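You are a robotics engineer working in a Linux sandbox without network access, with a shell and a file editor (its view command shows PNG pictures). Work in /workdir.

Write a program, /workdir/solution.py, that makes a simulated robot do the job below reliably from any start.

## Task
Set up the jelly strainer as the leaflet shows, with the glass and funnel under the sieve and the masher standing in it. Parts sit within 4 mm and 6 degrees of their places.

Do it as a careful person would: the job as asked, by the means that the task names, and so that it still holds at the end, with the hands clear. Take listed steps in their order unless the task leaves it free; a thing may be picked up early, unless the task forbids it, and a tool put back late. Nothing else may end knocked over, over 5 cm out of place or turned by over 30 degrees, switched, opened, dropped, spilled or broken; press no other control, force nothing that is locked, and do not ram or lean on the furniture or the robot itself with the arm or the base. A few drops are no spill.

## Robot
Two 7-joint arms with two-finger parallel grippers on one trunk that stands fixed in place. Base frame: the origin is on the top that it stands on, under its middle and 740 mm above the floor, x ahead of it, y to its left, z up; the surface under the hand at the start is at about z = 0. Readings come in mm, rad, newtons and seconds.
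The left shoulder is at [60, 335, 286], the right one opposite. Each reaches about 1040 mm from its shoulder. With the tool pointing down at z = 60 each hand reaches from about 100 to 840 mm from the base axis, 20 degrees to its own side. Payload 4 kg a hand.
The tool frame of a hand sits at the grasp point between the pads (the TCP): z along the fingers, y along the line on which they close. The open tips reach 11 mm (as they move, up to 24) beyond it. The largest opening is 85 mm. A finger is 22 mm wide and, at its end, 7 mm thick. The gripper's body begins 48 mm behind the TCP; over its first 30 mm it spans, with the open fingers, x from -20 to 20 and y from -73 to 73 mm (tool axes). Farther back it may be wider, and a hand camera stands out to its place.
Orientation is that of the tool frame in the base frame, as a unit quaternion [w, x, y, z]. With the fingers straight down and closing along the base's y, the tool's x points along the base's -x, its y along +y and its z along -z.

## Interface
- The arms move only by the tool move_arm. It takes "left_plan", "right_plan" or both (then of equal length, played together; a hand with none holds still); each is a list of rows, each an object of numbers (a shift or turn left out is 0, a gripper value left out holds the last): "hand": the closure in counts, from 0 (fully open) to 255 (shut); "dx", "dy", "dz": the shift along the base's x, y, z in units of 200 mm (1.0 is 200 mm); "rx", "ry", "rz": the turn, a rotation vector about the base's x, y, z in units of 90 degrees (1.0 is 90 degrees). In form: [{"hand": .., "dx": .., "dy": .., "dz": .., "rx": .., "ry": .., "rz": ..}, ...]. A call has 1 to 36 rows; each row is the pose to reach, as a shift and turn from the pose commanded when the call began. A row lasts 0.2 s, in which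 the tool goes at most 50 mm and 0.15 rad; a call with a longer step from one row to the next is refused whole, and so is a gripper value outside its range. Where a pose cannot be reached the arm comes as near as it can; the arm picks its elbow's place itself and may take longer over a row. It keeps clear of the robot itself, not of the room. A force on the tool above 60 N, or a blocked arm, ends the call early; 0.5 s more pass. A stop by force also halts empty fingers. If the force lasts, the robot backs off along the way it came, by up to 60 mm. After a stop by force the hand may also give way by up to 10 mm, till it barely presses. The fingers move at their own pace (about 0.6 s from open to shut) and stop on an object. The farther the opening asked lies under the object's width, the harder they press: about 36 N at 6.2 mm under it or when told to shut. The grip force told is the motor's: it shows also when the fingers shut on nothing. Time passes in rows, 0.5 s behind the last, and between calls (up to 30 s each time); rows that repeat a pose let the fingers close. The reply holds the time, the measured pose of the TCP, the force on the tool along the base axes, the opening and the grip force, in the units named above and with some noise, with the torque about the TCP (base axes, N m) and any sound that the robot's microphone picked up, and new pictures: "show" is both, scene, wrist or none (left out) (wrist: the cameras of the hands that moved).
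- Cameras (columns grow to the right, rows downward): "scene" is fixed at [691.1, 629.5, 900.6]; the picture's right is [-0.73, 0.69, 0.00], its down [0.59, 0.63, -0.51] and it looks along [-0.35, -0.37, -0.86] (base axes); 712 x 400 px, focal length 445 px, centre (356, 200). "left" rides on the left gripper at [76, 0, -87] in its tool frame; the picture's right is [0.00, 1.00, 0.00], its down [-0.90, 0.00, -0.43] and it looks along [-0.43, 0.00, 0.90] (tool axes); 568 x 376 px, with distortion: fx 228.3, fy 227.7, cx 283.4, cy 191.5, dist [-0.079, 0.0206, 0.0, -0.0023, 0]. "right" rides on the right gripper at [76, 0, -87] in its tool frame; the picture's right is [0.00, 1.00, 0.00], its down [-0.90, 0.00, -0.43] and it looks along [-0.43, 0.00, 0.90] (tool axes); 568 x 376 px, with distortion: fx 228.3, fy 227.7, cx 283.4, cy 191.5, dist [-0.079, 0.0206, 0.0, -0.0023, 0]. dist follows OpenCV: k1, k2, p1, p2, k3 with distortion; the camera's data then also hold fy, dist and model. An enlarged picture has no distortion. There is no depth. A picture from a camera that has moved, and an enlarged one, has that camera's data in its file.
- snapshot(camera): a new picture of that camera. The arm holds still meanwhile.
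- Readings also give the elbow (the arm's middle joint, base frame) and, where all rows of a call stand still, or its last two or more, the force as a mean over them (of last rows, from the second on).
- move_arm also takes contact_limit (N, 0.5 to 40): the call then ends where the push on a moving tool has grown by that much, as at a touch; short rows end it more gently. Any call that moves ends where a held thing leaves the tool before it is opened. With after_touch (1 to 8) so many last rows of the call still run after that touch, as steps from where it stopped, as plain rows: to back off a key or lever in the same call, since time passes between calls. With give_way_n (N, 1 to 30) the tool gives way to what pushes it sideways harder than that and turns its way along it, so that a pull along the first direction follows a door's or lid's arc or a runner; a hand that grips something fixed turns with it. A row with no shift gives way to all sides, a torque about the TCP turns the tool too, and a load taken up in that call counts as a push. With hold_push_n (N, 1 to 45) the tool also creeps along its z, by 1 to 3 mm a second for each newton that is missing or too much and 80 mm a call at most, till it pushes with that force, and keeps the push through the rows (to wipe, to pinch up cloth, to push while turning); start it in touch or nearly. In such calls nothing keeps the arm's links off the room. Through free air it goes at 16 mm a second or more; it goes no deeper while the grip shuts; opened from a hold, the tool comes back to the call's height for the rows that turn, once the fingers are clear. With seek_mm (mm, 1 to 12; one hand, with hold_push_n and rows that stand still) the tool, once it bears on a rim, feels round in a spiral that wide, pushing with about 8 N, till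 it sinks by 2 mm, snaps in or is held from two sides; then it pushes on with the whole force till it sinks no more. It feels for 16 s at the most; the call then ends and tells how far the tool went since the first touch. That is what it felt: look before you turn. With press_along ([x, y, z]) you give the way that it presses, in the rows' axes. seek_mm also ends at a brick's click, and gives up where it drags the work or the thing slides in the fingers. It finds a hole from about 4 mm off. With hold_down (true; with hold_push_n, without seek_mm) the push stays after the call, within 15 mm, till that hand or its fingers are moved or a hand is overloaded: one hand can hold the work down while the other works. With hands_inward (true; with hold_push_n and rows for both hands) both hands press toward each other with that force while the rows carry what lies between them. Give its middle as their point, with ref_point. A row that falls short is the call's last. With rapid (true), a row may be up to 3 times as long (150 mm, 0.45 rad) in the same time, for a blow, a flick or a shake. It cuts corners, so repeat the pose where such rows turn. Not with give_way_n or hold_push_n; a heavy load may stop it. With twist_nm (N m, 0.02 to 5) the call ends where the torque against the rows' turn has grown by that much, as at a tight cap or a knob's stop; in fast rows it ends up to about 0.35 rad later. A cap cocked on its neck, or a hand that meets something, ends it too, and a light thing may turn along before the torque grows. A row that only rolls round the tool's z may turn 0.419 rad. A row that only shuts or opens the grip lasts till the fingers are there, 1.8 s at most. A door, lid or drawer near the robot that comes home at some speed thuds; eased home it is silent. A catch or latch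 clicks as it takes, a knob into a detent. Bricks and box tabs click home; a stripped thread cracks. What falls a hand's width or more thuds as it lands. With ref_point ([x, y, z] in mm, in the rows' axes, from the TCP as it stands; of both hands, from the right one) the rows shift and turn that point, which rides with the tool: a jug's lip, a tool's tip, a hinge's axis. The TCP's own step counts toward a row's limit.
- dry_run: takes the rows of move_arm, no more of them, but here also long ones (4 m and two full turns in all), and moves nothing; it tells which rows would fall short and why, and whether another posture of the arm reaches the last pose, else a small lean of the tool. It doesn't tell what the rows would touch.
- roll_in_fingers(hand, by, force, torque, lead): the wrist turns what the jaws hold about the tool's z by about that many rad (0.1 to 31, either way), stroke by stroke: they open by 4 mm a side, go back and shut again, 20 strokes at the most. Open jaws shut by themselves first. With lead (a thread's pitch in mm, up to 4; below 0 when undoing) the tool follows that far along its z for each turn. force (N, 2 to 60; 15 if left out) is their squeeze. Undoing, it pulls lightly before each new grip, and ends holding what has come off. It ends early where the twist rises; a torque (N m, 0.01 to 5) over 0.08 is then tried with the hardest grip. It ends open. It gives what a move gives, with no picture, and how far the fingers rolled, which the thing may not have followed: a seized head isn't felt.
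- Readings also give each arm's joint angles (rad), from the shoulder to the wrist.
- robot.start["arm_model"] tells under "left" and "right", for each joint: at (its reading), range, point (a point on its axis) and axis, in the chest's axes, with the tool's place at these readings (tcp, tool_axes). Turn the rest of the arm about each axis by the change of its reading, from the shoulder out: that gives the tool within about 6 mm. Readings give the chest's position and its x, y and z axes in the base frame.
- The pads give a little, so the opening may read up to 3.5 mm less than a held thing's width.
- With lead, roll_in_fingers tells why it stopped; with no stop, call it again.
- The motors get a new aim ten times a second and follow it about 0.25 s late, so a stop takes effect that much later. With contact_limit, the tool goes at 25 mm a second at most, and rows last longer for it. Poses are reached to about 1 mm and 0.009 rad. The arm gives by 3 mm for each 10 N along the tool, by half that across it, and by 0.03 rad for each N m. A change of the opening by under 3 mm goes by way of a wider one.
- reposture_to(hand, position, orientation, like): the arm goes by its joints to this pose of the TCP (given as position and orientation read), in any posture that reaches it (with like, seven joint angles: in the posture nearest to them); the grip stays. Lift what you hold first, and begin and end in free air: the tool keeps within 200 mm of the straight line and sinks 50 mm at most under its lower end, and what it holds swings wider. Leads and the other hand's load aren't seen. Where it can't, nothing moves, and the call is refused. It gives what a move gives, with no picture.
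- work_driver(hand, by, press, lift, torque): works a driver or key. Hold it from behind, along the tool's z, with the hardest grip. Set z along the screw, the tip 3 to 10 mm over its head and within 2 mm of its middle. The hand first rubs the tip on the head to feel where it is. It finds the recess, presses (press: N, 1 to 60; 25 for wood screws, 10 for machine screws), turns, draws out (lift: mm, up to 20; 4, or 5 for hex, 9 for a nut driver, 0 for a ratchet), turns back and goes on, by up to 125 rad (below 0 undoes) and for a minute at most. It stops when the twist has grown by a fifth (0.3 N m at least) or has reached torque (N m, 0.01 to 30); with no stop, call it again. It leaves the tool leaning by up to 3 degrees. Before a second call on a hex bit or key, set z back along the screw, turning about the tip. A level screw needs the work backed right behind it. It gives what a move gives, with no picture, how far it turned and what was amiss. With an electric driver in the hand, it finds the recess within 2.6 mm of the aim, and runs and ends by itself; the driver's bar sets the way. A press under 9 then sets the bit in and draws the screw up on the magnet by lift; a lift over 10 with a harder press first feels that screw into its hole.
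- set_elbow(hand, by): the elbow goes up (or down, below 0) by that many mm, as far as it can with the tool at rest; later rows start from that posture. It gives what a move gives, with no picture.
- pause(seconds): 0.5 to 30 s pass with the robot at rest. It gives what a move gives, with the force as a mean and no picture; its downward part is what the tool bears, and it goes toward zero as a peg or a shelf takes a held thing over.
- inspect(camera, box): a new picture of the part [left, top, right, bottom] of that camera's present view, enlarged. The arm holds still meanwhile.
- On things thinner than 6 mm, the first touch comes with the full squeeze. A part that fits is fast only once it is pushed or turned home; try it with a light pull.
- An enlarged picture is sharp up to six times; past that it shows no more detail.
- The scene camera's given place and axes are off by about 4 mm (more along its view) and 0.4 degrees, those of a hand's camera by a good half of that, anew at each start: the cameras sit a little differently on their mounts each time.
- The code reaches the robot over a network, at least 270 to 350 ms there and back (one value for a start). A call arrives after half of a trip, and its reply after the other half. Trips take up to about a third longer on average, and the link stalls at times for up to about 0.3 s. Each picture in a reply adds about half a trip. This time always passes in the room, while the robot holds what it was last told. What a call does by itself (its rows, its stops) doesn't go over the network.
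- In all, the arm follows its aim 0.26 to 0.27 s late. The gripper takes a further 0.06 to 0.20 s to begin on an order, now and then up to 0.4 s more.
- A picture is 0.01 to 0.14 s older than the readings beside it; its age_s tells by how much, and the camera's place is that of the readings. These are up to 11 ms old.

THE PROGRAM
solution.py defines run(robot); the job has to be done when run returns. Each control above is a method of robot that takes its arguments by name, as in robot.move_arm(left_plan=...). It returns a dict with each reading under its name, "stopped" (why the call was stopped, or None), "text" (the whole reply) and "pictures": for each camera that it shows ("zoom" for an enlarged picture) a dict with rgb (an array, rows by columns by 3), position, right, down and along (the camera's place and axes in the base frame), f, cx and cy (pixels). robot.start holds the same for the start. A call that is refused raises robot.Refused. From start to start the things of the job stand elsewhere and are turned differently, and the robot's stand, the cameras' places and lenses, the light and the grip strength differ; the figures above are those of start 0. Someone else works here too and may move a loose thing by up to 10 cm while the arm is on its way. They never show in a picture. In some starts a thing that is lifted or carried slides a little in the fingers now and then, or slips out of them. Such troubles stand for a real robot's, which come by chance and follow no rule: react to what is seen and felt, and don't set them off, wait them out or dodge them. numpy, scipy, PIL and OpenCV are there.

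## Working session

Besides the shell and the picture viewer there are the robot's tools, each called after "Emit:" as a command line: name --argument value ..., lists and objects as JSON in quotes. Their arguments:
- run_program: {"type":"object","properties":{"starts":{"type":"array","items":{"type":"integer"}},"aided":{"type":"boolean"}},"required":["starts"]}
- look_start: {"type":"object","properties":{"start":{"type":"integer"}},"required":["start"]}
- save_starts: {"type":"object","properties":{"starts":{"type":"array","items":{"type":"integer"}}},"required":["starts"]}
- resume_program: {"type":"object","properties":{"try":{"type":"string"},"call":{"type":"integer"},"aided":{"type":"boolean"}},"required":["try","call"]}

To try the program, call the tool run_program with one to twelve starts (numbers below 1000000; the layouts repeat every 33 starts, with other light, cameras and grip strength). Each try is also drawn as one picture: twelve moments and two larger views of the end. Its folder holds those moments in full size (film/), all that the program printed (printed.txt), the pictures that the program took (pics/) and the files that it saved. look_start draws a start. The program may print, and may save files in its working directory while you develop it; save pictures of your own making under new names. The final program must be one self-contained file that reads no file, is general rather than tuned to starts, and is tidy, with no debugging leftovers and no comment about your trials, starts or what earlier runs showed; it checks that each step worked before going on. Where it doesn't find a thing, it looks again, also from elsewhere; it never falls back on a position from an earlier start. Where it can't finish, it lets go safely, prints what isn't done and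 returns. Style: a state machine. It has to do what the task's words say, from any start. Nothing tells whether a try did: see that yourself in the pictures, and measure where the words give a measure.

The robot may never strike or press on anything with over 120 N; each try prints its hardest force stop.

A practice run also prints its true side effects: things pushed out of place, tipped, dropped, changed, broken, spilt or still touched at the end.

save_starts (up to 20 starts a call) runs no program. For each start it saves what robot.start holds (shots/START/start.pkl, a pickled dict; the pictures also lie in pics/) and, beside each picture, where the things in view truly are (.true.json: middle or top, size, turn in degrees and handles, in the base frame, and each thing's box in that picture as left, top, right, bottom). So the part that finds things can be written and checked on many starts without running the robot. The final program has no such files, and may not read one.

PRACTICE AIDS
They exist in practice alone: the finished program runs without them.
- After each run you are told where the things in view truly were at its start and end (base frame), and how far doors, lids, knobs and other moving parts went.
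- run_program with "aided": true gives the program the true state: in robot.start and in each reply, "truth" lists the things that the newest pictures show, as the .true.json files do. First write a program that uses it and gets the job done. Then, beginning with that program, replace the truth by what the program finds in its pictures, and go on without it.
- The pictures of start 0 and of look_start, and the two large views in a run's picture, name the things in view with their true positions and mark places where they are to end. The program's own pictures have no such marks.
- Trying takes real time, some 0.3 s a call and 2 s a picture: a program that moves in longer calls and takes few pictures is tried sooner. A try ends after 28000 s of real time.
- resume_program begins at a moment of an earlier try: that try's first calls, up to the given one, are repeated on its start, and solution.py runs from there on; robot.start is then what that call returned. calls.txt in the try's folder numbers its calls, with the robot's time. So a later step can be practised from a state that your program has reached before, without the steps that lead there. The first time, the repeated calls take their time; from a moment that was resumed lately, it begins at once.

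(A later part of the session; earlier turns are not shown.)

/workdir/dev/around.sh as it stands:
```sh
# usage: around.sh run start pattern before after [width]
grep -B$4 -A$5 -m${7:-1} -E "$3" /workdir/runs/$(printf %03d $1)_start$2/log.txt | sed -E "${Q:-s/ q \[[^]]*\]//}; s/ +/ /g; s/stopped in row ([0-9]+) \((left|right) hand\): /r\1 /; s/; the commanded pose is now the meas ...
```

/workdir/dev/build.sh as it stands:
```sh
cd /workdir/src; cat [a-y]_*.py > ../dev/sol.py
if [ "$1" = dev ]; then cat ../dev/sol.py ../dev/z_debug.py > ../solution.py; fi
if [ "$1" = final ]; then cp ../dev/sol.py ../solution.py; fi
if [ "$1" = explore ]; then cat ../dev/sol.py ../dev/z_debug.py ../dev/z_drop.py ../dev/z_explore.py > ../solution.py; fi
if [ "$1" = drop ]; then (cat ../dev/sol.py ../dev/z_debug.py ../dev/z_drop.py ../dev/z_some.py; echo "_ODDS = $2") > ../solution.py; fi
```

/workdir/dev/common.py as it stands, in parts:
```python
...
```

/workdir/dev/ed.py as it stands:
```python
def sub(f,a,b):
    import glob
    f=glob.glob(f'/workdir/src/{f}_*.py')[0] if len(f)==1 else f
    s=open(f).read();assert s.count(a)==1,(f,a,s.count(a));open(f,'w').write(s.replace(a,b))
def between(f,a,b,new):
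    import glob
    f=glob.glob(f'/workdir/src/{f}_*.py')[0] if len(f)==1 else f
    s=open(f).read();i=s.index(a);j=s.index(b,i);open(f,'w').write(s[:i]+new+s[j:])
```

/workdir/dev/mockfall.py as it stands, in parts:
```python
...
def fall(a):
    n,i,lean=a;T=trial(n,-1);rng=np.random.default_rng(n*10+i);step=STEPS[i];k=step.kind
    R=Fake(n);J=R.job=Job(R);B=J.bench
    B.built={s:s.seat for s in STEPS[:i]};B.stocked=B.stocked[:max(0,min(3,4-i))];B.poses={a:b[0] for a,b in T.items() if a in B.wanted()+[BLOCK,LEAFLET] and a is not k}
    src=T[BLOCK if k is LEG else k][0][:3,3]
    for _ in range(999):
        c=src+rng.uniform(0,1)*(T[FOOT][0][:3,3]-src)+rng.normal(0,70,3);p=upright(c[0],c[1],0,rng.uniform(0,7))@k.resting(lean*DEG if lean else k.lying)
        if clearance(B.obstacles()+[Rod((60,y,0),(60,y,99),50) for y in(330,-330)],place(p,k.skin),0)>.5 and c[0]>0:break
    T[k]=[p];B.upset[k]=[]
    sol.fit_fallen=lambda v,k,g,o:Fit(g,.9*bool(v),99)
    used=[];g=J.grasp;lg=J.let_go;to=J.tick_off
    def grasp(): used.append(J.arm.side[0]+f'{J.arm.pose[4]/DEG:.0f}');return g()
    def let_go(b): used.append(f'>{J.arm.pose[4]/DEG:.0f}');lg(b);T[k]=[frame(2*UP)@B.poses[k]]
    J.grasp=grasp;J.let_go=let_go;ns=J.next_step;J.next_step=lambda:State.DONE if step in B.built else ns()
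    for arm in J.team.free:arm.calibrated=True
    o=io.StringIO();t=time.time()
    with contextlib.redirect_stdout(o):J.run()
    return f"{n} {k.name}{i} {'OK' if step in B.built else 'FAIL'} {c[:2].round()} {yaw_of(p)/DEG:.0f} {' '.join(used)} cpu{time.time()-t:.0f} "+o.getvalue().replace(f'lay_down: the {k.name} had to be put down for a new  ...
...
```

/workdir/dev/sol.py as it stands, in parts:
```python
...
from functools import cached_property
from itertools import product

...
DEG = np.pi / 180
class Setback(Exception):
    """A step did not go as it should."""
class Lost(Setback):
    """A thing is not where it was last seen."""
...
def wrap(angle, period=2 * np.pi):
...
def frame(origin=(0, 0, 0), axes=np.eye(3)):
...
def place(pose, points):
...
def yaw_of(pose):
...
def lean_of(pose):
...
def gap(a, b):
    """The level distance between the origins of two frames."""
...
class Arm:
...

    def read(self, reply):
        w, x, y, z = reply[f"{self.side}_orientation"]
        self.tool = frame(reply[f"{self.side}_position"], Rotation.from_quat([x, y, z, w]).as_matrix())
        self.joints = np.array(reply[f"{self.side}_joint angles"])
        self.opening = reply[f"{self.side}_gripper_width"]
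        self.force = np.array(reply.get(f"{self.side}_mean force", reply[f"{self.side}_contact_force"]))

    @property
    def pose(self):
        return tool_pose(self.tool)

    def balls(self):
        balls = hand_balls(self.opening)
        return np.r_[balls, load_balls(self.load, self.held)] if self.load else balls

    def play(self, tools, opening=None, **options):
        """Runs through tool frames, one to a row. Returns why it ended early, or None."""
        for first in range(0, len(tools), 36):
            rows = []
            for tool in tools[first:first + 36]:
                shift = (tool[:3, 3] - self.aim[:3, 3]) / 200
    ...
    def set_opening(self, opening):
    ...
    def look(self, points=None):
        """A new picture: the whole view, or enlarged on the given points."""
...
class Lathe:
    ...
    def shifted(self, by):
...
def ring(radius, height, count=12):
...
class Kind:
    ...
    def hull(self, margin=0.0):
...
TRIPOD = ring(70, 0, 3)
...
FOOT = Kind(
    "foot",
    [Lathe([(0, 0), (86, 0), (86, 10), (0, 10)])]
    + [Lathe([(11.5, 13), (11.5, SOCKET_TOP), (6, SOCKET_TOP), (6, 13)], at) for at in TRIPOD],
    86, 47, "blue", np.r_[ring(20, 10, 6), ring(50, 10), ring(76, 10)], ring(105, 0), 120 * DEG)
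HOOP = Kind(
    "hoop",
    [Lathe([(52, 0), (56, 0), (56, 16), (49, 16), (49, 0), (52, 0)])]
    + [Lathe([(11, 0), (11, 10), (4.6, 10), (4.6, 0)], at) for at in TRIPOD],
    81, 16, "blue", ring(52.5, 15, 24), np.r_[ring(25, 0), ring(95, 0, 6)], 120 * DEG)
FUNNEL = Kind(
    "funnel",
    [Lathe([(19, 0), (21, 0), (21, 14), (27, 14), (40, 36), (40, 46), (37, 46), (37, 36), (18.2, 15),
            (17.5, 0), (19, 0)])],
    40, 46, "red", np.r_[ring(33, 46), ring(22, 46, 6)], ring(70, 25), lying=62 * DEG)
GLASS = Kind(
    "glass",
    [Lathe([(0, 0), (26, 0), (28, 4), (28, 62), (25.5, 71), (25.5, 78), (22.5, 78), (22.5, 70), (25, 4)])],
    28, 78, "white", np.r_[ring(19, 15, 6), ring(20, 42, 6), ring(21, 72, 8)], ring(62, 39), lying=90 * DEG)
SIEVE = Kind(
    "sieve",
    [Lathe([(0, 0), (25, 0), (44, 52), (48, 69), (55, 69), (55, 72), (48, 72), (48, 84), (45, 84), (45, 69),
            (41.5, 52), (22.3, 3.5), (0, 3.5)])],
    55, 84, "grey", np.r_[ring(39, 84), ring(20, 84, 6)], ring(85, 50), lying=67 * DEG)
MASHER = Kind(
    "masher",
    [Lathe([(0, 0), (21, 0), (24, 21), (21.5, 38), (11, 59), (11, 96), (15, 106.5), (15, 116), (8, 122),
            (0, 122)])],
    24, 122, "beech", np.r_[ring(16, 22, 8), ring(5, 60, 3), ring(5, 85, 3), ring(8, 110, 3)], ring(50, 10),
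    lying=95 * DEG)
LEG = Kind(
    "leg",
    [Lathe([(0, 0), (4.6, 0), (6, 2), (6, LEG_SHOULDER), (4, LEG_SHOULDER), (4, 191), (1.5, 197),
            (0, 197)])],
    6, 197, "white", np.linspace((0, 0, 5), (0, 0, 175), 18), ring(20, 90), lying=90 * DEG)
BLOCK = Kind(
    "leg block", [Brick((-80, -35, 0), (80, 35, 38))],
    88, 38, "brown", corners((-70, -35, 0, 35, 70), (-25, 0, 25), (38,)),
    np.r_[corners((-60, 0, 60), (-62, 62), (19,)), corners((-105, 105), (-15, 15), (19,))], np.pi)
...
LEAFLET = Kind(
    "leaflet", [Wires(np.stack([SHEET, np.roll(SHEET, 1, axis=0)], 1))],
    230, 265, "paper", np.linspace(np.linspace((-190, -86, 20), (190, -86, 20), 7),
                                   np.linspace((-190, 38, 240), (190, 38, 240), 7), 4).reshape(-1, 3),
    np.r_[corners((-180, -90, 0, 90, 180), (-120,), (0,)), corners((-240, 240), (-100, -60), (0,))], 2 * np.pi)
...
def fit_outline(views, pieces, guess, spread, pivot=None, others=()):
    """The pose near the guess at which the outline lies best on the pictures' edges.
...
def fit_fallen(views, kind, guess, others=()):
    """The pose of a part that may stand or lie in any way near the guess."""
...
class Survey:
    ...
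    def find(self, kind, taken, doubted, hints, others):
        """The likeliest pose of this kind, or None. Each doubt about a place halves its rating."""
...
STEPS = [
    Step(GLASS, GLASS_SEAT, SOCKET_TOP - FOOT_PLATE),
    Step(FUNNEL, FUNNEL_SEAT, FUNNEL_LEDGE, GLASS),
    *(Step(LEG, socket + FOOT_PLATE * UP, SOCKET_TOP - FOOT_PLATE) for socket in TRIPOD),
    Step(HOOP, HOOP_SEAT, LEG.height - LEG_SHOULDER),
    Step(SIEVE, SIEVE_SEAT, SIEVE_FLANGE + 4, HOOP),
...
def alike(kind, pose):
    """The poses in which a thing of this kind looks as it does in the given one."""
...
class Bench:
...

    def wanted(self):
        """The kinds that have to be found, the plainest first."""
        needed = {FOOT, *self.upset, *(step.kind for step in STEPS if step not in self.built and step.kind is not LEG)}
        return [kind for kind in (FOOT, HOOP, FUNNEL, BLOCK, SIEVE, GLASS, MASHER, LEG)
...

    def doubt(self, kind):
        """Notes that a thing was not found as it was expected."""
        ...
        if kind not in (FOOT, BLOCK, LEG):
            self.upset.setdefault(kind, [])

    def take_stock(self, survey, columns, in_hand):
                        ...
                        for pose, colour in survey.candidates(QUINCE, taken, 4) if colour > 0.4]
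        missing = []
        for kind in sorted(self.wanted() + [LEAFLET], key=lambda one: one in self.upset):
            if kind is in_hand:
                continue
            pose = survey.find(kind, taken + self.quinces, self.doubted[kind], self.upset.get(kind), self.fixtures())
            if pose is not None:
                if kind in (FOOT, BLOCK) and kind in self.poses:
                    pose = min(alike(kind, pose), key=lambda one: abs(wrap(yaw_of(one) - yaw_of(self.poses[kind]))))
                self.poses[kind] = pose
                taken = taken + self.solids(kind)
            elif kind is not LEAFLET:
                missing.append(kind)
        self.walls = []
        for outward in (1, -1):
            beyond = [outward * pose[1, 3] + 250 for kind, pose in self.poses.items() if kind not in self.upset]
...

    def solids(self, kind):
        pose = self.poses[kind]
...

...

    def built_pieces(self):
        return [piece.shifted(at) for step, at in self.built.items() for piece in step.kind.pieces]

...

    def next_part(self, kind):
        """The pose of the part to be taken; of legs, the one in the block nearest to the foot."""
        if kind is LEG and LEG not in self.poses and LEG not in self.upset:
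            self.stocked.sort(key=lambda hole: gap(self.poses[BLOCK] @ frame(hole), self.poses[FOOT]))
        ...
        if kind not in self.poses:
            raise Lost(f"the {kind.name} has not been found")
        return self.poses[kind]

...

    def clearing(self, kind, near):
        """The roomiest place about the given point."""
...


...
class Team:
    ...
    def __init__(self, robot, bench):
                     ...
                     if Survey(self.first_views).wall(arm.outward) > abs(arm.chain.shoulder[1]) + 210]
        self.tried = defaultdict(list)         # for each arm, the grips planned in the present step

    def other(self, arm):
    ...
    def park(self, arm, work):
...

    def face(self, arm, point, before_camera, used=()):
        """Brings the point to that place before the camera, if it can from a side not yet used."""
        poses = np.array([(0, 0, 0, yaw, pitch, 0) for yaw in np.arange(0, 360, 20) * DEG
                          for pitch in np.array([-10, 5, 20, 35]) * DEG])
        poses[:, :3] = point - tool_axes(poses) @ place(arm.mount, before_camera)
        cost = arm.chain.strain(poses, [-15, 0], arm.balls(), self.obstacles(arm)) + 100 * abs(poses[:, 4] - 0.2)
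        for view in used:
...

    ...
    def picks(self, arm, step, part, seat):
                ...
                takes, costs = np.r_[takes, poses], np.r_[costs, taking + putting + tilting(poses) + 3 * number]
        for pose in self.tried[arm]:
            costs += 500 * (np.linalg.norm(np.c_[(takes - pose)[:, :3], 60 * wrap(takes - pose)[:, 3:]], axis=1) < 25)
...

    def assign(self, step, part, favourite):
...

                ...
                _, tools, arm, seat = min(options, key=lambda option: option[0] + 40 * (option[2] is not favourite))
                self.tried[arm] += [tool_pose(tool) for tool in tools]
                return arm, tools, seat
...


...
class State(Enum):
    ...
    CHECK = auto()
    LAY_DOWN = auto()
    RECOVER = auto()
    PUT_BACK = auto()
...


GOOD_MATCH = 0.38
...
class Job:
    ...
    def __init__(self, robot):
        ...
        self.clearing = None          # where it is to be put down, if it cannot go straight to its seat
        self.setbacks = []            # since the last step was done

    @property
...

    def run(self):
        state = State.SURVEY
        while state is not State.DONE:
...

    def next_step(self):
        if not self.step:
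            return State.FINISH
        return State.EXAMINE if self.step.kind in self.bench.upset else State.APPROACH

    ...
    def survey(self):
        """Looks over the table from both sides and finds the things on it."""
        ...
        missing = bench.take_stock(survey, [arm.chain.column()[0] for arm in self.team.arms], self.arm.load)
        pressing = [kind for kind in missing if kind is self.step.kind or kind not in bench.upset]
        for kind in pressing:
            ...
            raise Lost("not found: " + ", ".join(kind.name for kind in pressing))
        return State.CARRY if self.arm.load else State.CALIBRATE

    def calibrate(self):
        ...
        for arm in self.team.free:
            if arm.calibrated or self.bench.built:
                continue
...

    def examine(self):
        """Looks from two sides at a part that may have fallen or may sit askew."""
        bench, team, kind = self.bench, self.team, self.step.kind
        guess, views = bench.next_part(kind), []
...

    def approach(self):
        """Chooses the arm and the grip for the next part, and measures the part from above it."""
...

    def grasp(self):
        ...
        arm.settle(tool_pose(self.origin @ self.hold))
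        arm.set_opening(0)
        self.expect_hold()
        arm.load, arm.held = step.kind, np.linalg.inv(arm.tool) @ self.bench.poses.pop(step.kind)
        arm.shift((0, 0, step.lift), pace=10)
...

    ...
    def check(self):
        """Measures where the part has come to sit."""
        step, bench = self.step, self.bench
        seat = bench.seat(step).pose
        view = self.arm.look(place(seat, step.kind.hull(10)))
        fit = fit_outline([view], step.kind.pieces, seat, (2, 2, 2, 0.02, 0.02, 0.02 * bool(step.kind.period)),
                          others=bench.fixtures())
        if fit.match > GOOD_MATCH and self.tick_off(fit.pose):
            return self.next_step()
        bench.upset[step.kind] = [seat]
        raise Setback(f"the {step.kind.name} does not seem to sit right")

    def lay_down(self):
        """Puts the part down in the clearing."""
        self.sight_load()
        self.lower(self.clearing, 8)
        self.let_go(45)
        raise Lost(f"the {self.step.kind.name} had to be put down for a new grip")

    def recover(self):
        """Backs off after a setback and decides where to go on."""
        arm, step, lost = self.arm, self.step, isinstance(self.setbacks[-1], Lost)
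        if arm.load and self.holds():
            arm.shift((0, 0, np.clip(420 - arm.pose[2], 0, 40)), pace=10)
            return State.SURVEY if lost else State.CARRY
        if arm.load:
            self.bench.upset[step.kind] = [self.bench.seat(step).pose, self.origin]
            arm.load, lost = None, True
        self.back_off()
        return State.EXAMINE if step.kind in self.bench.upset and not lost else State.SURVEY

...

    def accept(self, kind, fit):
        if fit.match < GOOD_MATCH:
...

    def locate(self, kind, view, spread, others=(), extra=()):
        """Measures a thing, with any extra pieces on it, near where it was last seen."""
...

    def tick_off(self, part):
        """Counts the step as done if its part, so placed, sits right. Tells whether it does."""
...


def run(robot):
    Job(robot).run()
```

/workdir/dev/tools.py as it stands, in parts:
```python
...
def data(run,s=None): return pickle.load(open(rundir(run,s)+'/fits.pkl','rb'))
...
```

Emit:
run_program --starts '[22,24,25,26]' --aided true

```text
start 22: the program ran to its end; ended at 773 s after 361 calls; force stops 0; side effects: none; picture: runs/019_start22/film.png
truly, at the start (base frame, mm): strainer foot middle [385.0, 260.0, 24.0], turned -55.0 degrees; strainer leg middle [698.0, 299.0, 107.0], turned -168.0 degrees; strainer leg middle [649.0, 289.0, 107.0], turned -168.0 degrees; strainer leg middle [600.0, 279.0, 107.0], turned -168.0 degrees; jelly glass middle [467.0, 64.0, 39.0], turned -89.0 degrees; jam funnel middle [479.0, 610.0, 23.0], turned -14.0 degrees; sieve hoop middle [130.0, 165.0, 8.0], turned -2.0 degrees; cone sieve middle [219.0, -116.0, 42.0], turned -148.0 degrees; wooden masher middle [294.0, 13.0, 61.0], turned -91.0 degrees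; leg block middle [649.0, 289.0, 19.0], turned -168.0 degrees; leaflet middle [683.0, 6.0, 133.0], turned -128.0 degrees; windfall quince middle [337.0, -303.0, 42.0], turned -135.0 degrees
truly, at the end (base frame, mm): strainer foot middle [385.0, 260.0, 24.0], turned -55.0 degrees; strainer leg middle [391.0, 190.0, 112.0], turned -168.0 degrees; strainer leg middle [322.0, 289.0, 112.0], turned -168.0 degrees; strainer leg middle [443.0, 300.0, 112.0], turned -168.0 degrees; jelly glass middle [385.0, 260.0, 52.0], turned -89.0 degrees; jam funnel middle [386.0, 260.0, 100.0], turned -14.0 degrees; sieve hoop middle [397.0, 267.0, 199.0], turned -55.0 degrees; cone sieve middle [169.0, -19.0, 39.0], turned 63.0 degrees; wooden masher middle [294.0, 13.0, 61.0], turned -91.0 degrees; windfall quince middle [337.0, -303.0, 42.0], turned -135.0 degrees; windfall quince middle [219.0, -305.0, 42.0], turned -35.0 degrees; windfall quince middle [295.0, -405.0, 37.0], turned -85.0 degrees
carry: the held thing left the tool
insert: the foot is not where it was
insert: the foot is not where it was
insert: the foot is not where it was
insert: the foot is not where it was
insert: the foot is not where it was
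insert: the foot is not where it was
insert: the foot is not where it was
Not in place: sieve, masher

start 24: the program ran to its end; ended at 992 s after 416 calls; force stops 0; side effects: none; picture: runs/019_start24/film.png
truly, at the start (base frame, mm): strainer foot middle [376.0, 2.0, 24.0], turned -85.0 degrees; strainer leg middle [263.0, 245.0, 107.0], turned -80.0 degrees; strainer leg middle [271.0, 196.0, 107.0], turned -80.0 degrees; strainer leg middle [280.0, 146.0, 107.0], turned -80.0 degrees; jelly glass middle [149.0, 70.0, 39.0], turned 119.0 degrees; jam funnel middle [34.0, 200.0, 23.0], turned 11.0 degrees; sieve hoop middle [133.0, -135.0, 8.0], turned 7.0 degrees; cone sieve middle [303.0, -324.0, 42.0], turned -45.0 degrees; wooden masher middle [367.0, -146.0, 61.0], turned -149.0 degrees; leaflet middle [623.0, -102.0, 133.0], turned -94.0 degrees; leg block middle [271.0, 196.0, 19.0], turned -80.0 degrees; windfall quince middle [603.0, -426.0, 42.0], turned -90.0 degrees; windfall quince middle [521.0, -511.0, 42.0], turned 10.0 degrees; stewing pan middle [580.0, 505.0, 46.0], turned 75.0 degrees
truly, at the end (base frame, mm): strainer foot middle [376.0, 2.0, 24.0], turned -85.0 degrees; strainer leg middle [346.0, -61.0, 112.0], turned -81.0 degrees; strainer leg middle [335.0, 59.0, 112.0], turned -81.0 degrees; strainer leg middle [445.0, 8.0, 112.0], turned -80.0 degrees; jelly glass middle [376.0, 2.0, 52.0], turned 119.0 degrees; jam funnel middle [376.0, 3.0, 100.0], turned -7.0 degrees; sieve hoop middle [368.0, 13.0, 199.0], turned 35.0 degrees; cone sieve middle [376.0, 3.0, 180.0], turned -44.0 degrees; wooden masher middle [376.0, 0.0, 203.0], turned -111.0 degrees; leg block middle [271.0, 196.0, 19.0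], turned -81.0 degrees
carry: the held thing left the tool
carry: the held thing left the tool
carry: the held thing left the tool
approach: the masher is out of reach
approach: the masher is out of reach
lay_down: the masher had to be put down for a new grip
approach: the masher is out of reach
The strainer is set up.

start 25: the program ran to its end; ended at 1544 s after 611 calls; force stops 0; side effects: none; picture: runs/019_start25/film.png
truly, at the start (base frame, mm): strainer foot middle [330.0, 306.0, 24.0], turned -136.0 degrees; strainer leg middle [647.0, 402.0, 107.0], turned -143.0 degrees; strainer leg middle [607.0, 372.0, 107.0], turned -143.0 degrees; strainer leg middle [568.0, 342.0, 107.0], turned -143.0 degrees; jelly glass middle [347.0, 493.0, 39.0], turned 150.0 degrees; jam funnel middle [454.0, 541.0, 23.0], turned 89.0 degrees; sieve hoop middle [261.0, 119.0, 8.0], turned 43.0 degrees; cone sieve middle [194.0, -74.0, 42.0], turned -63.0 degrees; wooden masher middle [179.0, 233.0, 61.0], turned -131.0 degrees; leaflet middle [597.0, -45.0, 133.0], turned -132.0 degrees; leg block middle [607.0, 372.0, 19.0], turned -143.0 degrees
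truly, at the end (base frame, mm): strainer foot middle [330.0, 306.0, 24.0], turned -136.0 degrees; strainer leg middle [262.0, 289.0, 112.0], turned -143.0 degrees; strainer leg middle [349.0, 374.0, 112.0], turned -143.0 degrees; strainer leg middle [378.0, 256.0, 112.0], turned -143.0 degrees; jelly glass middle [330.0, 307.0, 52.0], turned 150.0 degrees; jam funnel middle [334.0, 186.0, 29.0], turned -168.0 degrees; sieve hoop middle [334.0, 319.0, 199.0], turned -16.0 degrees; cone sieve middle [331.0, 306.0, 180.0], turned -25.0 degrees; wooden masher middle [82.0, 225.0, 19.0], turned -73.0 degrees; windfall quince middle [338.0, -303.0, 42.0], turned -135.0 degrees; windfall quince middle [219.0, -305.0, 42.0], turned -35.0 degrees; windfall quince middle [295.0, -405.0, 37.0], turned -85.0 degrees
approach: the funnel is not where it was
carry: the held thing left the tool
lay_down: the hoop had to be put down for a new grip
grasp: the fingers touched something on their way round the hoop
carry: the held thing left the tool
lay_down: the sieve had to be put down for a new grip
carry: the held thing left the tool
approach: the masher is out of reach
approach: the masher is out of reach
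approach: the masher is out of reach
approach: the masher is out of reach
approach: the masher is out of reach
approach: the masher is out of reach
approach: the masher is out of reach
Not in place: masher

start 26: the program ran to its end; ended at 1038 s after 410 calls; force stops 0; side effects: none; picture: runs/019_start26/film.png
truly, at the start (base frame, mm): strainer foot middle [207.0, 19.0, 24.0], turned -97.0 degrees; strainer leg middle [374.0, 214.0, 107.0], turned -62.0 degrees; strainer leg middle [398.0, 170.0, 107.0], turned -62.0 degrees; strainer leg middle [422.0, 126.0, 107.0], turned -62.0 degrees; jelly glass middle [379.0, 23.0, 39.0], turned 117.0 degrees; jam funnel middle [192.0, 242.0, 23.0], turned 49.0 degrees; sieve hoop middle [246.0, -190.0, 8.0], turned -93.0 degrees; cone sieve middle [250.0, -405.0, 42.0], turned -91.0 degrees; wooden masher middle [395.0, -134.0, 61.0], turned -116.0 degrees; leg block middle [398.0, 170.0, 19.0], turned -62.0 degrees; leaflet middle [629.0, -24.0, 133.0], turned -103.0 degrees; stewing pan middle [580.0, 505.0, 46.0], turned 75.0 degrees; windfall quince middle [603.0, -426.0, 42.0], turned -90.0 degrees
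truly, at the end (base frame, mm): strainer foot middle [207.0, 19.0, 24.0], turned -97.0 degrees; strainer leg middle [165.0, -38.0, 112.0], turned -61.0 degrees; strainer leg middle [179.0, 83.0, 112.0], turned -61.0 degrees; strainer leg middle [276.0, 11.0, 112.0], turned -32.0 degrees; jelly glass middle [208.0, 18.0, 52.0], turned 102.0 degrees; jam funnel middle [208.0, 18.0, 100.0], turned 49.0 degrees; sieve hoop middle [220.0, 17.0, 199.0], turned -96.0 degrees; cone sieve middle [209.0, 19.0, 180.0], turned -47.0 degrees; wooden masher middle [485.0, -214.0, 19.0], turned -163.0 degrees; leg block middle [398.0, 170.0, 19.0], turned -62.0 degrees
carry: the held thing left the tool
insert: the foot is not where it was
carry: the held thing left the tool
approach: the masher is out of reach
approach: the masher is out of reach
approach: the masher is out of reach
approach: the masher is out of reach
approach: the masher is out of reach
approach: the masher is out of reach
approach: the masher is out of reach
Not in place: masher
```

```bash
cd /workdir/dev; OMP_NUM_THREADS=1 python story.py 019 2>&1 | cut -c1-520; sh around.sh 19 22 "SETBACK the foot is not" 4 0 170 2;  sh around.sh 19 26 "SETBACK the foot is not" 4 0 170 1; cat show.py
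```

```text
== 019_start22
188 DROP sieve 2 14  195,-76,228 | EXA44 m.56 l66/66 e0 @183,-59,23; APP45 m.62 l66/66 e1 d2; GRA46 m.59 l66/67 e2 d1; INS47 m.85 l3/4 e1 d9; INS48f m.00 l0/0 e1 d0; <232 INS: foot is not where it was> INS49 m.74 l0/1 e1 d1; INS50f m.00 l0/0 e2 d0; <252 INS: foot is not where it was> INS51 m.74 l0/1 e1 d0; INS52f m.00 l0/0 e2 d0; <272 INS: foot is not where it was> INS53 m.75 l0/1 e1 d0; INS54f m.00 l0/0 e1 d0; <290 INS: foot is not where it was> INS55 m.77 l0/1 e1 d0; INS56f m.22 l0 e? d3; <308 INS: foot is not wh
== 019_start24
72 DROP funnel 7 13  202,62,165 | EXA19 m.62 l0/0 e1 @191,68,1; APP20 m.51 l0/0 e1 d0; GRA21 m.46 l0/0 e1 d0; INS22 m.75 l0/0 e1 d2; CHE24 m.81 l0/0 e0 d0; 
226 DROP sieve 12 13  398,-38,337 | EXA47 m.64 l0/0 e1 @376,3,138; APP48 m.69 l0/0 e1 d1; GRA49 m.64 l0/0 e2 d0; 
261 DROP masher 6 10  378,-82,391 | EXA50 m.51 l90 e? @269,114,24; <285 APP: masher is out of reach> EXA51 m.45 l89 e? @271,276,18; <306 APP: masher is out of reach> EXA52 m.75 l94/94 e1 @382,-113,23; APP53 m.74 l94/94 e1 d0; GRA54 m.51 l94/94 e2 d1; LAY55 m.77 l0/0 e1 d2; <347 LAY: masher had to be put down for a new grip> EXA56 m.49 l90 e? @269,114,24; <373 APP: masher is out of reach> EXA57 m.63 l0/0 e1 @339,-251,0; APP58 m.58 l0/0 e1 d0; GRA59 m.59 l0/0 e1 d0; INS60 m.78 l0/0 e1 d1; INS61f m.52 l0/0 e1 d0; CHE6
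== 019_start25
<67 APP: funnel is not where it was> EXA18 m.75 l0/0 e1 @539,575,-0; APP19 m.79 l0/0 e1 d0; GRA20 m.74 l0/0 e1 d0; INS21 m.78 l0/0 e1 d1; CHE23 m.80 l0/0 e1 d1; 
185 DROP hoop 9 12  323,221,301 | EXA41 m.72 l180/180 e13 @206,145,16; APP42 m.63 l180/180 e13 d1; GRA43 m.60 l180/180 e14 d0; LAY44 m.62 l66/66 e12 d7; <234 LAY: hoop had to be put down for a new grip> EXA45 m.83 l0/0 e12 @375,107,0; APP46 m.84 l0/0 e12 d0; <264 GRA: fingers touched something on their way round hoop> EXA47 m.83 l0/0 e12 @375,107,0; APP48 m.81 l0/0 e12 d0; GRA49 m.78 l0/0 e12 d0; INS50 m.77 l0/0 e13 d1; INS51f m.54 l0/0 e1 d1; CHE52 m.75 l0/0 e14 d1; 
320 DROP sieve 7 14  235,125,351 | EXA55 m.52 l66/66 e2 @251,154,24; APP56 m.53 l66/66 e2 d1; GRA57 m.45 l66/67 e2 d3; LAY58 m.68 l65/65 e1 d8; <368 LAY: sieve had to be put down for a new grip> EXA59 m.63 l66/66 e1 @291,-39,24; APP60 m.75 l66/66 e0 d0; GRA61 m.71 l66/67 e2 d1; INS62 m.64 l4/7 e4 d13; CHE64 m.83 l0/0 e0 d1; 
427 DROP masher 1 10  175,249,191 | EXA67 m.81 l93/94 e1 @142,232,21; <455 APP: masher is out of reach> EXA68 m.82 l92/94 e1 @143,232,21; <480 APP: masher is out of reach> EXA69 m.83 l93/94 e1 @143,232,21; <503 APP: masher is out of reach> EXA70 m.81 l93/94 e1 @143,232,21; <532 APP: masher is out of reach> EXA71 m.81 l93/94 e1 @143,232,21; <556 APP: masher is out of reach> EXA72 m.83 l93/94 e1 @143,232,21; <582 APP: masher is out of reach> EXA73 m.75 l89 e? @535,335,18; <606 APP: masher is out of reach> 
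== 019_start26
172 DROP sieve 6 15  277,-306,340 | EXA44 m.68 l66/66 e1 @259,-318,23; APP45 m.69 l66/66 e1 d1; GRA46 m.72 l66/66 e1 d1; INS47 m.80 l2/2 e1 d3; INS48f m.00 l0/0 e1 d0; <213 INS: foot is not where it was> INS49 m.81 l0/1 e1 d1; CHE51 m.83 l0/0 e1 d1; 
249 DROP masher 3 12  384,-125,264 | EXA54 m.77 l94/94 e1 @470,-156,22; <274 APP: masher is out of reach> EXA55 m.76 l94/94 e1 @470,-156,22; <296 APP: masher is out of reach> EXA56 m.75 l94/94 e1 @470,-155,23; <318 APP: masher is out of reach> EXA57 m.74 l94/94 e1 @470,-155,23; <340 APP: masher is out of reach> EXA58 m.72 l94/94 e1 @470,-156,24; <362 APP: masher is out of reach> EXA59 m.77 l94/94 e1 @470,-156,23; <384 APP: masher is out of reach> EXA60 m.72 l94/94 e1 @470,-156,23; <406 APP: masher is out of reach> 
[229 501] move r 18 [431.1 268.3 339.1] F [-0.3 -0.4 -0.9] w 3.4 24.5 
[230 502] INSERT sieve 
[231 502] fit 47 sieve m0.85 n107 [391.38 255.03 233.46] d [ 6.72 -2.3 -6.07] [ 2.76 -1.77 1.94] lean 3.2 E[-0.1 0.2 -0.6] 4
[232 502] fit 48 foot m0.00 n0 [384.54 260.89 0. ] d [0. 0. 0.] [0. 0. 0.] lean 0.0 E[-0.5 0.9 -0.5] 0
[232 502] SETBACK the foot is not where it was
--
[249 545] set_ r 0 [394.8 213.3 342.2] F [0.4 0.1 -1.5] w 3.4 24.5 
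[250 547] INSERT sieve 
[251 547] fit 49 sieve m0.74 n105 [387.45 258.19 239.41] d [ 0.29 -0.59 -0.23] [-0.23 -0.08 0.1 ] lean 0.3 E[ 0.4 0.4 -0.6] 1
[252 547] fit 50 foot m0.00 n0 [384.88 261.68 0. ] d [0. 0. 0.] [ 0. 0. -0.] lean 0.0 E[-0.1 1.7 -0.5] 0
[252 547] SETBACK the foot is not where it was
[210 470] set_ r 0 [190.7 -25.2 336.7] F [-0.8 -0.3 -1.9] w 4.2 23.8 
[211 472] INSERT sieve 
[212 472] fit 47 sieve m0.80 n135 [209.75 17.25 236.42] d [ 1.41 -2.07 -1.91] [-0.12 -2.18 -0.54] lean 2.3 E[ 0.1 -0.5 -0.6] 2
[213 472] fit 48 foot m0.00 n0 [207.66 18.96 0. ] d [0. 0. 0.] [0. 0. 0.] lean 0.0 E[ 0.7 -0. -0.5] 0
[213 472] SETBACK the foot is not where it was
from tools import *
import sys
run,s=int(sys.argv[1]),int(sys.argv[2]);F=data(run,s)['fits'];ns=[int(a) for a in sys.argv[3:]]
ims=[]
for n in ns:
    im=fitpic(F[n],1.5 if len(ns)<=2 else 1);cv2.putText(im,f"{n} {F[n]['name']} {F[n]['match']:.2f}",(5,20),0,.6,(255,255,0),2);ims.append(im)
sheet(ims,min(3,len(ims)) if len(ims)!=4 else 2,'/workdir/v/a.png',1 if len(ns)<=6 else .8)
```

View /workdir/runs/019_start25/film.png

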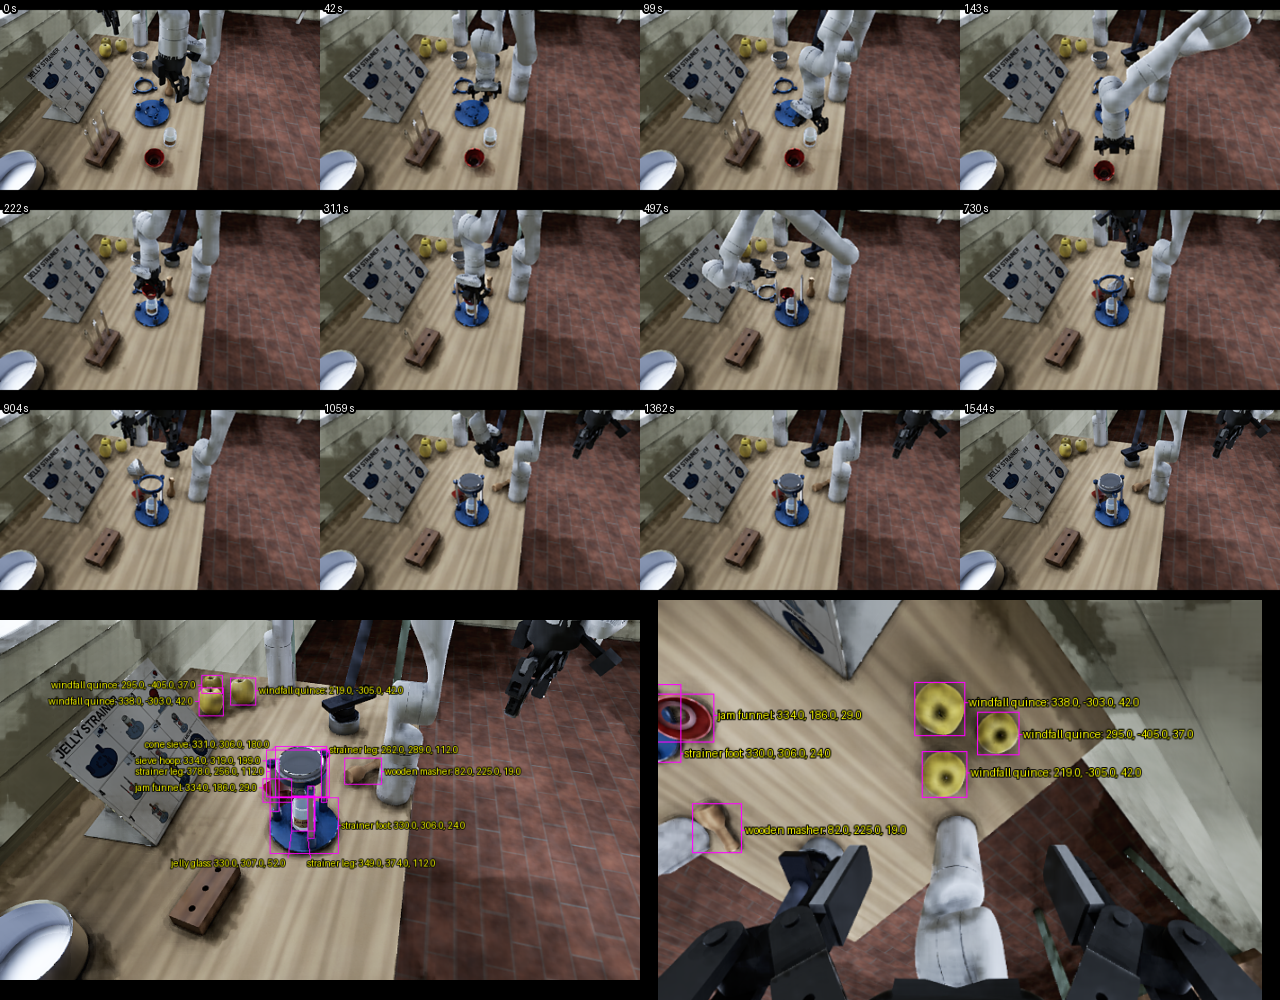

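```bash
cd /workdir/dev; OMP_NUM_THREADS=1 python - <<'E'
from tools import *
F=data(19,25)['fits']
for i,f in enumerate(F):
    if 38<=i<=53:
        print(i,f['name'],f['call'],[(t['name'][-6:],np.round(t['centre']).tolist(),t['tilt']) for t in f['truth'] if 'funnel' in t['name'] or 'hoop' in t['name']])
E
awk -F'[][ ]' '$2>=224 && $2<=266' ../runs/019_start25/log.txt | grep -v "wide\|stock" | sed -E 's/ q \[[^]]*\]//; s/ +/ /g; s/,//g' | cut -c1-130 | grep -v "F \[-\?0\.[0-9] -\?0\.[0-9] -\?[01]\.[0-9]\] w 85"
```

```text
38 leg 175 [('funnel', [330.0, 306.0, 100.0], 0), ('e hoop', [261.0, 119.0, 8.0], 0)]
39 hoop 178 [('funnel', [330.0, 306.0, 100.0], 0), ('e hoop', [261.0, 119.0, 8.0], 0)]
40 hoop 182 [('funnel', [330.0, 306.0, 100.0], 0), ('e hoop', [261.0, 119.0, 8.0], 0)]
41 hoop 211 [('funnel', [298.0, 201.0, 23.0], 0), ('e hoop', [202.0, 157.0, 8.0], 180)]
42 hoop 219 [('funnel', [298.0, 201.0, 23.0], 0), ('e hoop', [202.0, 157.0, 8.0], 180)]
43 hoop 222 [('funnel', [298.0, 201.0, 23.0], 0), ('e hoop', [202.0, 157.0, 8.0], 180)]
44 hoop 229 [('funnel', [298.0, 201.0, 23.0], 0), ('e hoop', [366.0, 57.0, 102.0], 66)]
45 hoop 257 [('funnel', [298.0, 201.0, 23.0], 0), ('e hoop', [385.0, 101.0, 8.0], 0)]
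46 hoop 260 [('funnel', [298.0, 201.0, 23.0], 0), ('e hoop', [385.0, 101.0, 8.0], 0)]
47 hoop 285 [('funnel', [307.0, 179.0, 28.0], 62), ('e hoop', [385.0, 101.0, 8.0], 0)]
48 hoop 288 [('funnel', [307.0, 179.0, 28.0], 62), ('e hoop', [385.0, 101.0, 8.0], 0)]
49 hoop 294 [('funnel', [307.0, 179.0, 28.0], 62), ('e hoop', [385.0, 101.0, 8.0], 0)]
50 hoop 300 [('funnel', [307.0, 179.0, 28.0], 62), ('e hoop', [334.0, 318.0, 246.0], 0)]
51 foot 301 [('funnel', [307.0, 179.0, 28.0], 62), ('e hoop', [334.0, 318.0, 246.0], 0)]
52 hoop 307 [('funnel', [307.0, 179.0, 28.0], 62), ('e hoop', [334.0, 319.0, 199.0], 0)]
53 sieve 311 [('funnel', [307.0, 179.0, 28.0], 62), ('e hoop', [334.0, 319.0, 199.0], 0)]
[224 471] move l 4 [235.9 98.8 44.8] F [-0.7 0.6 -2.0] w 8.0 43.3 
[224 471] CARRY hoop cpu 80
[225 480] move l 36 [292.0 139.7 264.6] F [0.1 0.1 -2.1] w 8.0 43.8 
[226 483] move l 10 [343.9 119.4 101.7] F [0.3 0.2 -1.0] w 8.0 44.6 
[227 484] set_ l 0 [343.9 119.4 102.1] F [-0.2 -0.8 -1.5] w 8.0 43.4 
[228 485] LAY_DOWN hoop cpu 81
[229 485] fit 44 hoop m0.62 n170 [365.05 70.57 97.34] d [4.76 2.37 4.96] [-0.74 -1.16 1.86] lean 66.4 E[-7.1 9.5 -1.5] 66
[230 490] move l 8 {'contact_limit': 5} [339.5 118.0 72.9] F [0.3 0.7 -2.0] w 8.0 44.1 
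[231 492] move l 3 {'contact_limit': 10} [340.3 118.0 72.2] F [-0.2 -0.1 0.8] w 8.0 43.8 stopped in row 3 (left hand): the force o
[232 493] move l 2 [340.5 118.2 72.1] F [0.4 0.3 -0.2] w 27.9 0.0 
[233 495] move l 8 [371.8 138.4 179.0] F [-0.2 0.1 -0.2] w 27.9 0.1 
[234 497] SETBACK the hoop had to be put down for a new grip
[234 497] RECOVER hoop cpu 82
[237 502] move l 2 [372.4 138.4 257.6] F [-0.7 1.5 0.6] w 85.2 0.1 
[237 502] SURVEY hoop cpu 82
[241 510] move l 7 [348.9 129.0 379.1] F [-1.1 -0.5 0.9] w 85.2 0.1 
[243 513] move l 6 [288.6 328.9 399.2] F [1.1 -0.1 0.1] w 85.2 0.1 
[247 518] move r 7 [349.4 -130.3 379.8] F [-0.3 1.0 0.3] w 85.3 0.1 
[250 521] CALIBRATE hoop cpu 100
[250 521] EXAMINE hoop cpu 100
[257 555] fit 45 hoop m0.83 n692 [374.52 106.98 0.44] d [-0.63 -0.15 -0.36] [ 0.06 -0.43 0.03] lean 0.2 E[-10.5 6. 0.4] 0
[257 555] APPROACH hoop cpu 105
[260 569] fit 46 hoop m0.84 n310 [374.18 107.1 0.44] d [-0.34 0.12 -0. ] [ 0. -0. -0.04] lean 0.2 E[-10.8 6.1 0.4] 0
[260 569] GRASP hoop cpu 108
[261 571] move l 2 [329.3 136.8 46.4] F [-0.3 -0.8 0.0] w 28.0 0.1 
[262 572] move l 2 {'contact_limit': 6} [330.5 135.2 46.4] F [0.2 0.0 0.3] w 28.0 0.1 
[263 573] move l 2 {'contact_limit': 6} [330.3 135.3 46.5] F [0.7 -0.7 0.2] w 28.0 0.0 
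[264 575] move l 5 {'contact_limit': 4} [330.1 135.8 33.3] F [0.3 -0.5 0.6] w 28.0 0.0 stopped in row 5 (left hand): the force on 
[264 575] SETBACK the fingers touched something on their way round the hoop
[264 575] RECOVER hoop cpu 108
[265 576] move l 2 [330.1 135.8 33.5] F [-0.2 -0.2 0.5] w 28.0 0.1 
[266 578] move l 6 [330.8 135.5 113.8] F [0.6 -0.2 0.3] w 28.0 0.1 
```

```bash
cd /workdir/dev; python - <<'E'
from ed import *
sub('h','''    def face(self, arm, point, before_camera, used=()):''','''    def face(self, arm, point, before_camera, used, pitch=12 * DEG):''')
sub('h','''        poses = np.array([(0, 0, 0, yaw, pitch, 0) for yaw in np.arange(0, 360, 20) * DEG
                          for pitch in np.array([-10, 5, 20, 35]) * DEG])''','''        poses = np.array([(0, 0, 0, yaw * DEG, pitch + more * DEG, 0)
                          for yaw, more in product(range(0, 360, 20), (-22, -7, 8, 23))])''')
sub('h',"100 * abs(poses[:, 4] - 0.2)","100 * abs(poses[:, 4] - pitch)")

between('g','    def wanted(self):','    def doubt(','''    def sought(self):
        """The kinds to look for: the plainest first, and last those that may have fallen."""
        loose = {step.kind for step in STEPS if step not in self.built} - {LEG}
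        kinds = [kind for kind in (FOOT, HOOP, FUNNEL, BLOCK, SIEVE, GLASS, MASHER, LEG, LEAFLET)
                 if kind in {FOOT, BLOCK, LEAFLET, *loose, *self.upset}]
        return sorted(kinds, key=lambda kind: kind in self.upset)

''')
between('g','''        missing = []
''','''        self.walls = []
        for outward''','''        missing = []
        for kind in self.sought():
            if kind is in_hand:
                continue
            pose = survey.find(kind, taken + self.quinces, self.doubted[kind], self.upset.get(kind), self.fixtures())
            if pose is not None:
                self.note(kind, pose)
                taken = taken + self.solids(kind)
            elif kind is not LEAFLET and (kind is not BLOCK or self.stocked):
                missing.append(kind)
''')
sub('g','''    def solids(self, kind):''','''    def note(self, kind, pose):
        """Notes a roughly measured pose. The foot and the block keep the order of their holes."""
        known = self.poses.get(kind)
        if kind in (FOOT, BLOCK) and known is not None:
            pose = min(alike(kind, pose), key=lambda one: abs(wrap(yaw_of(one) - yaw_of(known))))
            if kind is FOOT and abs(place(pose, TRIPOD) - place(known, TRIPOD)).max() < 3:
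                return
        self.poses[kind] = pose

    def solids(self, kind):''')
between('g','    def built_pieces(self):','    def next_part(','''    def built_pieces(self, but=None):
        return [piece.shifted(at) for step, at in self.built.items() if step is not but
                for piece in step.kind.pieces]

    def fixtures(self, but=None):
        """The stand and the leg block as they are now: their pieces, and their poses."""
        pieces = {FOOT: FOOT.pieces + self.built_pieces(but),
                  BLOCK: BLOCK.pieces + [LEG.pieces[0].shifted(hole) for hole in self.stocked]}
        return [(pieces[kind], self.poses[kind]) for kind in pieces if kind in self.poses]

''')
sub('g',"if kind is LEG and LEG not in self.poses and LEG not in self.upset:","if kind is LEG and self.stocked and LEG not in self.poses and LEG not in self.upset:")
sub('g','''            raise Lost(f"the {kind.name} has not been found")''','''            self.upset.setdefault(kind, [])
            raise Lost(f"the {kind.name} has not been found")''')
sub('g','''    def clearing(self''','''    def offset(self, step, part):
        """How far the middle of a step's part is from its place, in the foot's frame."""
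        return place(np.linalg.inv(self.poses[FOOT]) @ part, step.kind.middle) - step.kind.middle - step.seat

    def sits_right(self, step, part):
        return np.linalg.norm(self.offset(step, part)) < 3.6 and lean_of(part) < 5 * DEG

    def tick_off(self, step, part):
        self.built[step] = step.seat + self.offset(step, part) * (1, 1, 0)
        for notes in (self.poses, self.upset, self.doubted):
            notes.pop(step.kind, None)

    def reopen(self, step):
        """Notes that a step's part was not seen to sit right."""
        self.built.pop(step, None)
        self.upset[step.kind] = [self.seat(step).pose]

    def clearing(self''')
sub('h',"# for each arm, the grips planned in the present step","# the grips planned so far, by arm and step")
sub('h',"for pose in self.tried[arm]:","for pose in self.tried[arm, step]:")
sub('h',"self.tried[arm] += [","self.tried[arm, step] += [")

sub('i',"    LAY_DOWN = auto()\n","    AUDIT = auto()\n    LAY_DOWN = auto()\n")
sub('i',"        self.setbacks = []            # since the last step was done\n","""        self.audited = True           # whether the stand was looked over since a part was last taken
        self.record = defaultdict(list)  # the setbacks in each step
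""")
sub('i','''    def run(self):
        state''','''    @property
    def setbacks(self):
        return self.record[self.step]

    def run(self):
        state''')
sub('i','''            return State.FINISH
        return State.EXAMINE''','''            return State.FINISH if self.audited else State.AUDIT
        return State.EXAMINE''')
sub('i',"pressing = [kind for kind in missing if kind is self.step.kind or kind not in bench.upset]","pressing = [kind for kind in missing if kind not in bench.upset or kind is self.step.kind]")
sub('i','''        return State.CARRY if self.arm.load else State.CALIBRATE
''','''        if self.arm.load:
            return State.CARRY
        if not bench.built:
            return State.CALIBRATE
        return self.next_step() if self.audited else State.AUDIT
''')
sub('i',"if arm.calibrated or self.bench.built:","if arm.calibrated:")
between('i',"        bench, team, kind = self.bench, self.team, self.step.kind","    def approach(",'''        bench, step, kind = self.bench, self.step, self.step.kind
        guess = bench.next_part(kind)
        around = place(guess, kind.middle) + ring(max(kind.radius, kind.height / 2) + 20, 0)
        views = list(islice(self.views_of(np.r_[place(guess, kind.hull(15)), around], 260, 12 * DEG), 2))
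        part = self.accept(kind, fit_fallen(views, kind, guess, bench.fixtures()))
        if not bench.sits_right(step, part):
            return State.APPROACH
        bench.tick_off(step, part)
        return self.next_step()

''')
sub('i','''        arm.set_opening(0)
''','''        arm.set_opening(0)
        self.audited = False
''')
between('i','''        step, bench = self.step, self.bench
        seat = bench.seat(step).pose''',"    def lay_down(",'''        step, bench = self.step, self.bench
        part = self.sight_seated(step, self.arm.look(place(bench.seat(step).pose, step.kind.hull(10))))
        if part is None:
            bench.reopen(step)
            raise Setback(f"the {step.kind.name} does not seem to sit right")
        bench.tick_off(step, part)
        return self.next_step()

    def audit(self):
        """Looks at the stand from the sides until every part fitted so far is seen to sit right."""
        bench, unseen = self.bench, list(self.bench.built)
        top = max(step.seat[2] + step.kind.height for step in unseen)
        for view in self.views_of(place(bench.poses[FOOT], np.r_[ring(92, 0), ring(75, top)]), 320, -18 * DEG):
            with suppress(Lost):
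                self.locate(FOOT, view, (3, 3, 0, 0, 0, 0.03), [(bench.built_pieces(), bench.poses[FOOT])])
                unseen = [step for step in unseen if self.sight_seated(step, view) is None]
                self.audited = True
            if not unseen:
                return self.next_step()
        if not self.audited:
            raise Lost("the stand is not in sight")
        for step in unseen:
            bench.reopen(step)
        raise Lost("no longer seen in place: " + ", ".join(step.kind.name for step in unseen))

''')
sub('i',"        return State.EXAMINE if step.kind in self.bench.upset and not lost else State.SURVEY","        return State.EXAMINE if self.next_step() is State.EXAMINE and not lost else State.SURVEY")
sub('i','''    def accept(self''','''    def views_of(self, points, distance, pitch):
        """Enlarged views of the points, one after the other from different sides."""
        team, middle, views = self.team, frame(points.mean(0)), []
        for self.arm in sorted(team.free, key=lambda arm: abs(gap(middle, frame(arm.chain.shoulder)) - 380)):
            team.park(team.other(self.arm), [middle])
            for aside in (50, -50):
                with suppress(Setback):
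                    if team.face(self.arm, middle[:3, 3], (aside, -30, distance), views, pitch):
                        views.append(self.arm.look(points))
                        yield views[-1]

    def accept(self''')
between('i','    def tick_off(self, part):','\n\ndef run(robot)','''    def sight_seated(self, step, view):
        """The pose of a step's part, if the view shows it sitting right; or None."""
        spread = (2, 2, 2, 0.02, 0.02, 0.02 * bool(step.kind.period))
        fit = fit_outline([view], step.kind.pieces, self.bench.seat(step).pose, spread,
                          others=self.bench.fixtures(but=step))
        return fit.pose if fit.match > GOOD_MATCH and self.bench.sits_right(step, fit.pose) else None
''')
sub('a',"from itertools import product","from itertools import islice, product")
s=open('mockfall.py').read().replace("B.wanted()+[BLOCK,LEAFLET]","B.sought()").replace(";to=J.tick_off","");open('mockfall.py','w').write(s)
s=open('mk6.py').read().replace("B.wanted()+[BLOCK,LEAFLET]","B.sought()");open('mk6.py','w').write(s)
E
sh build.sh dev; OMP_NUM_THREADS=1 python mock.py 0 3 4 0 26| cut -c1-150
```

```text
3/0 r-12 r-12 r r12 r12 r r r t279 e3 cpu21 sl0.08 
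4/0 r r r l l l r12 r t340 e5 cpu34 sl0.09 
0/0 l-12 l l l l r r l t353 e9 cpu27 sl0.11 
26/0 r r l l l l r r t341 e7 cpu31 sl0.08 
```

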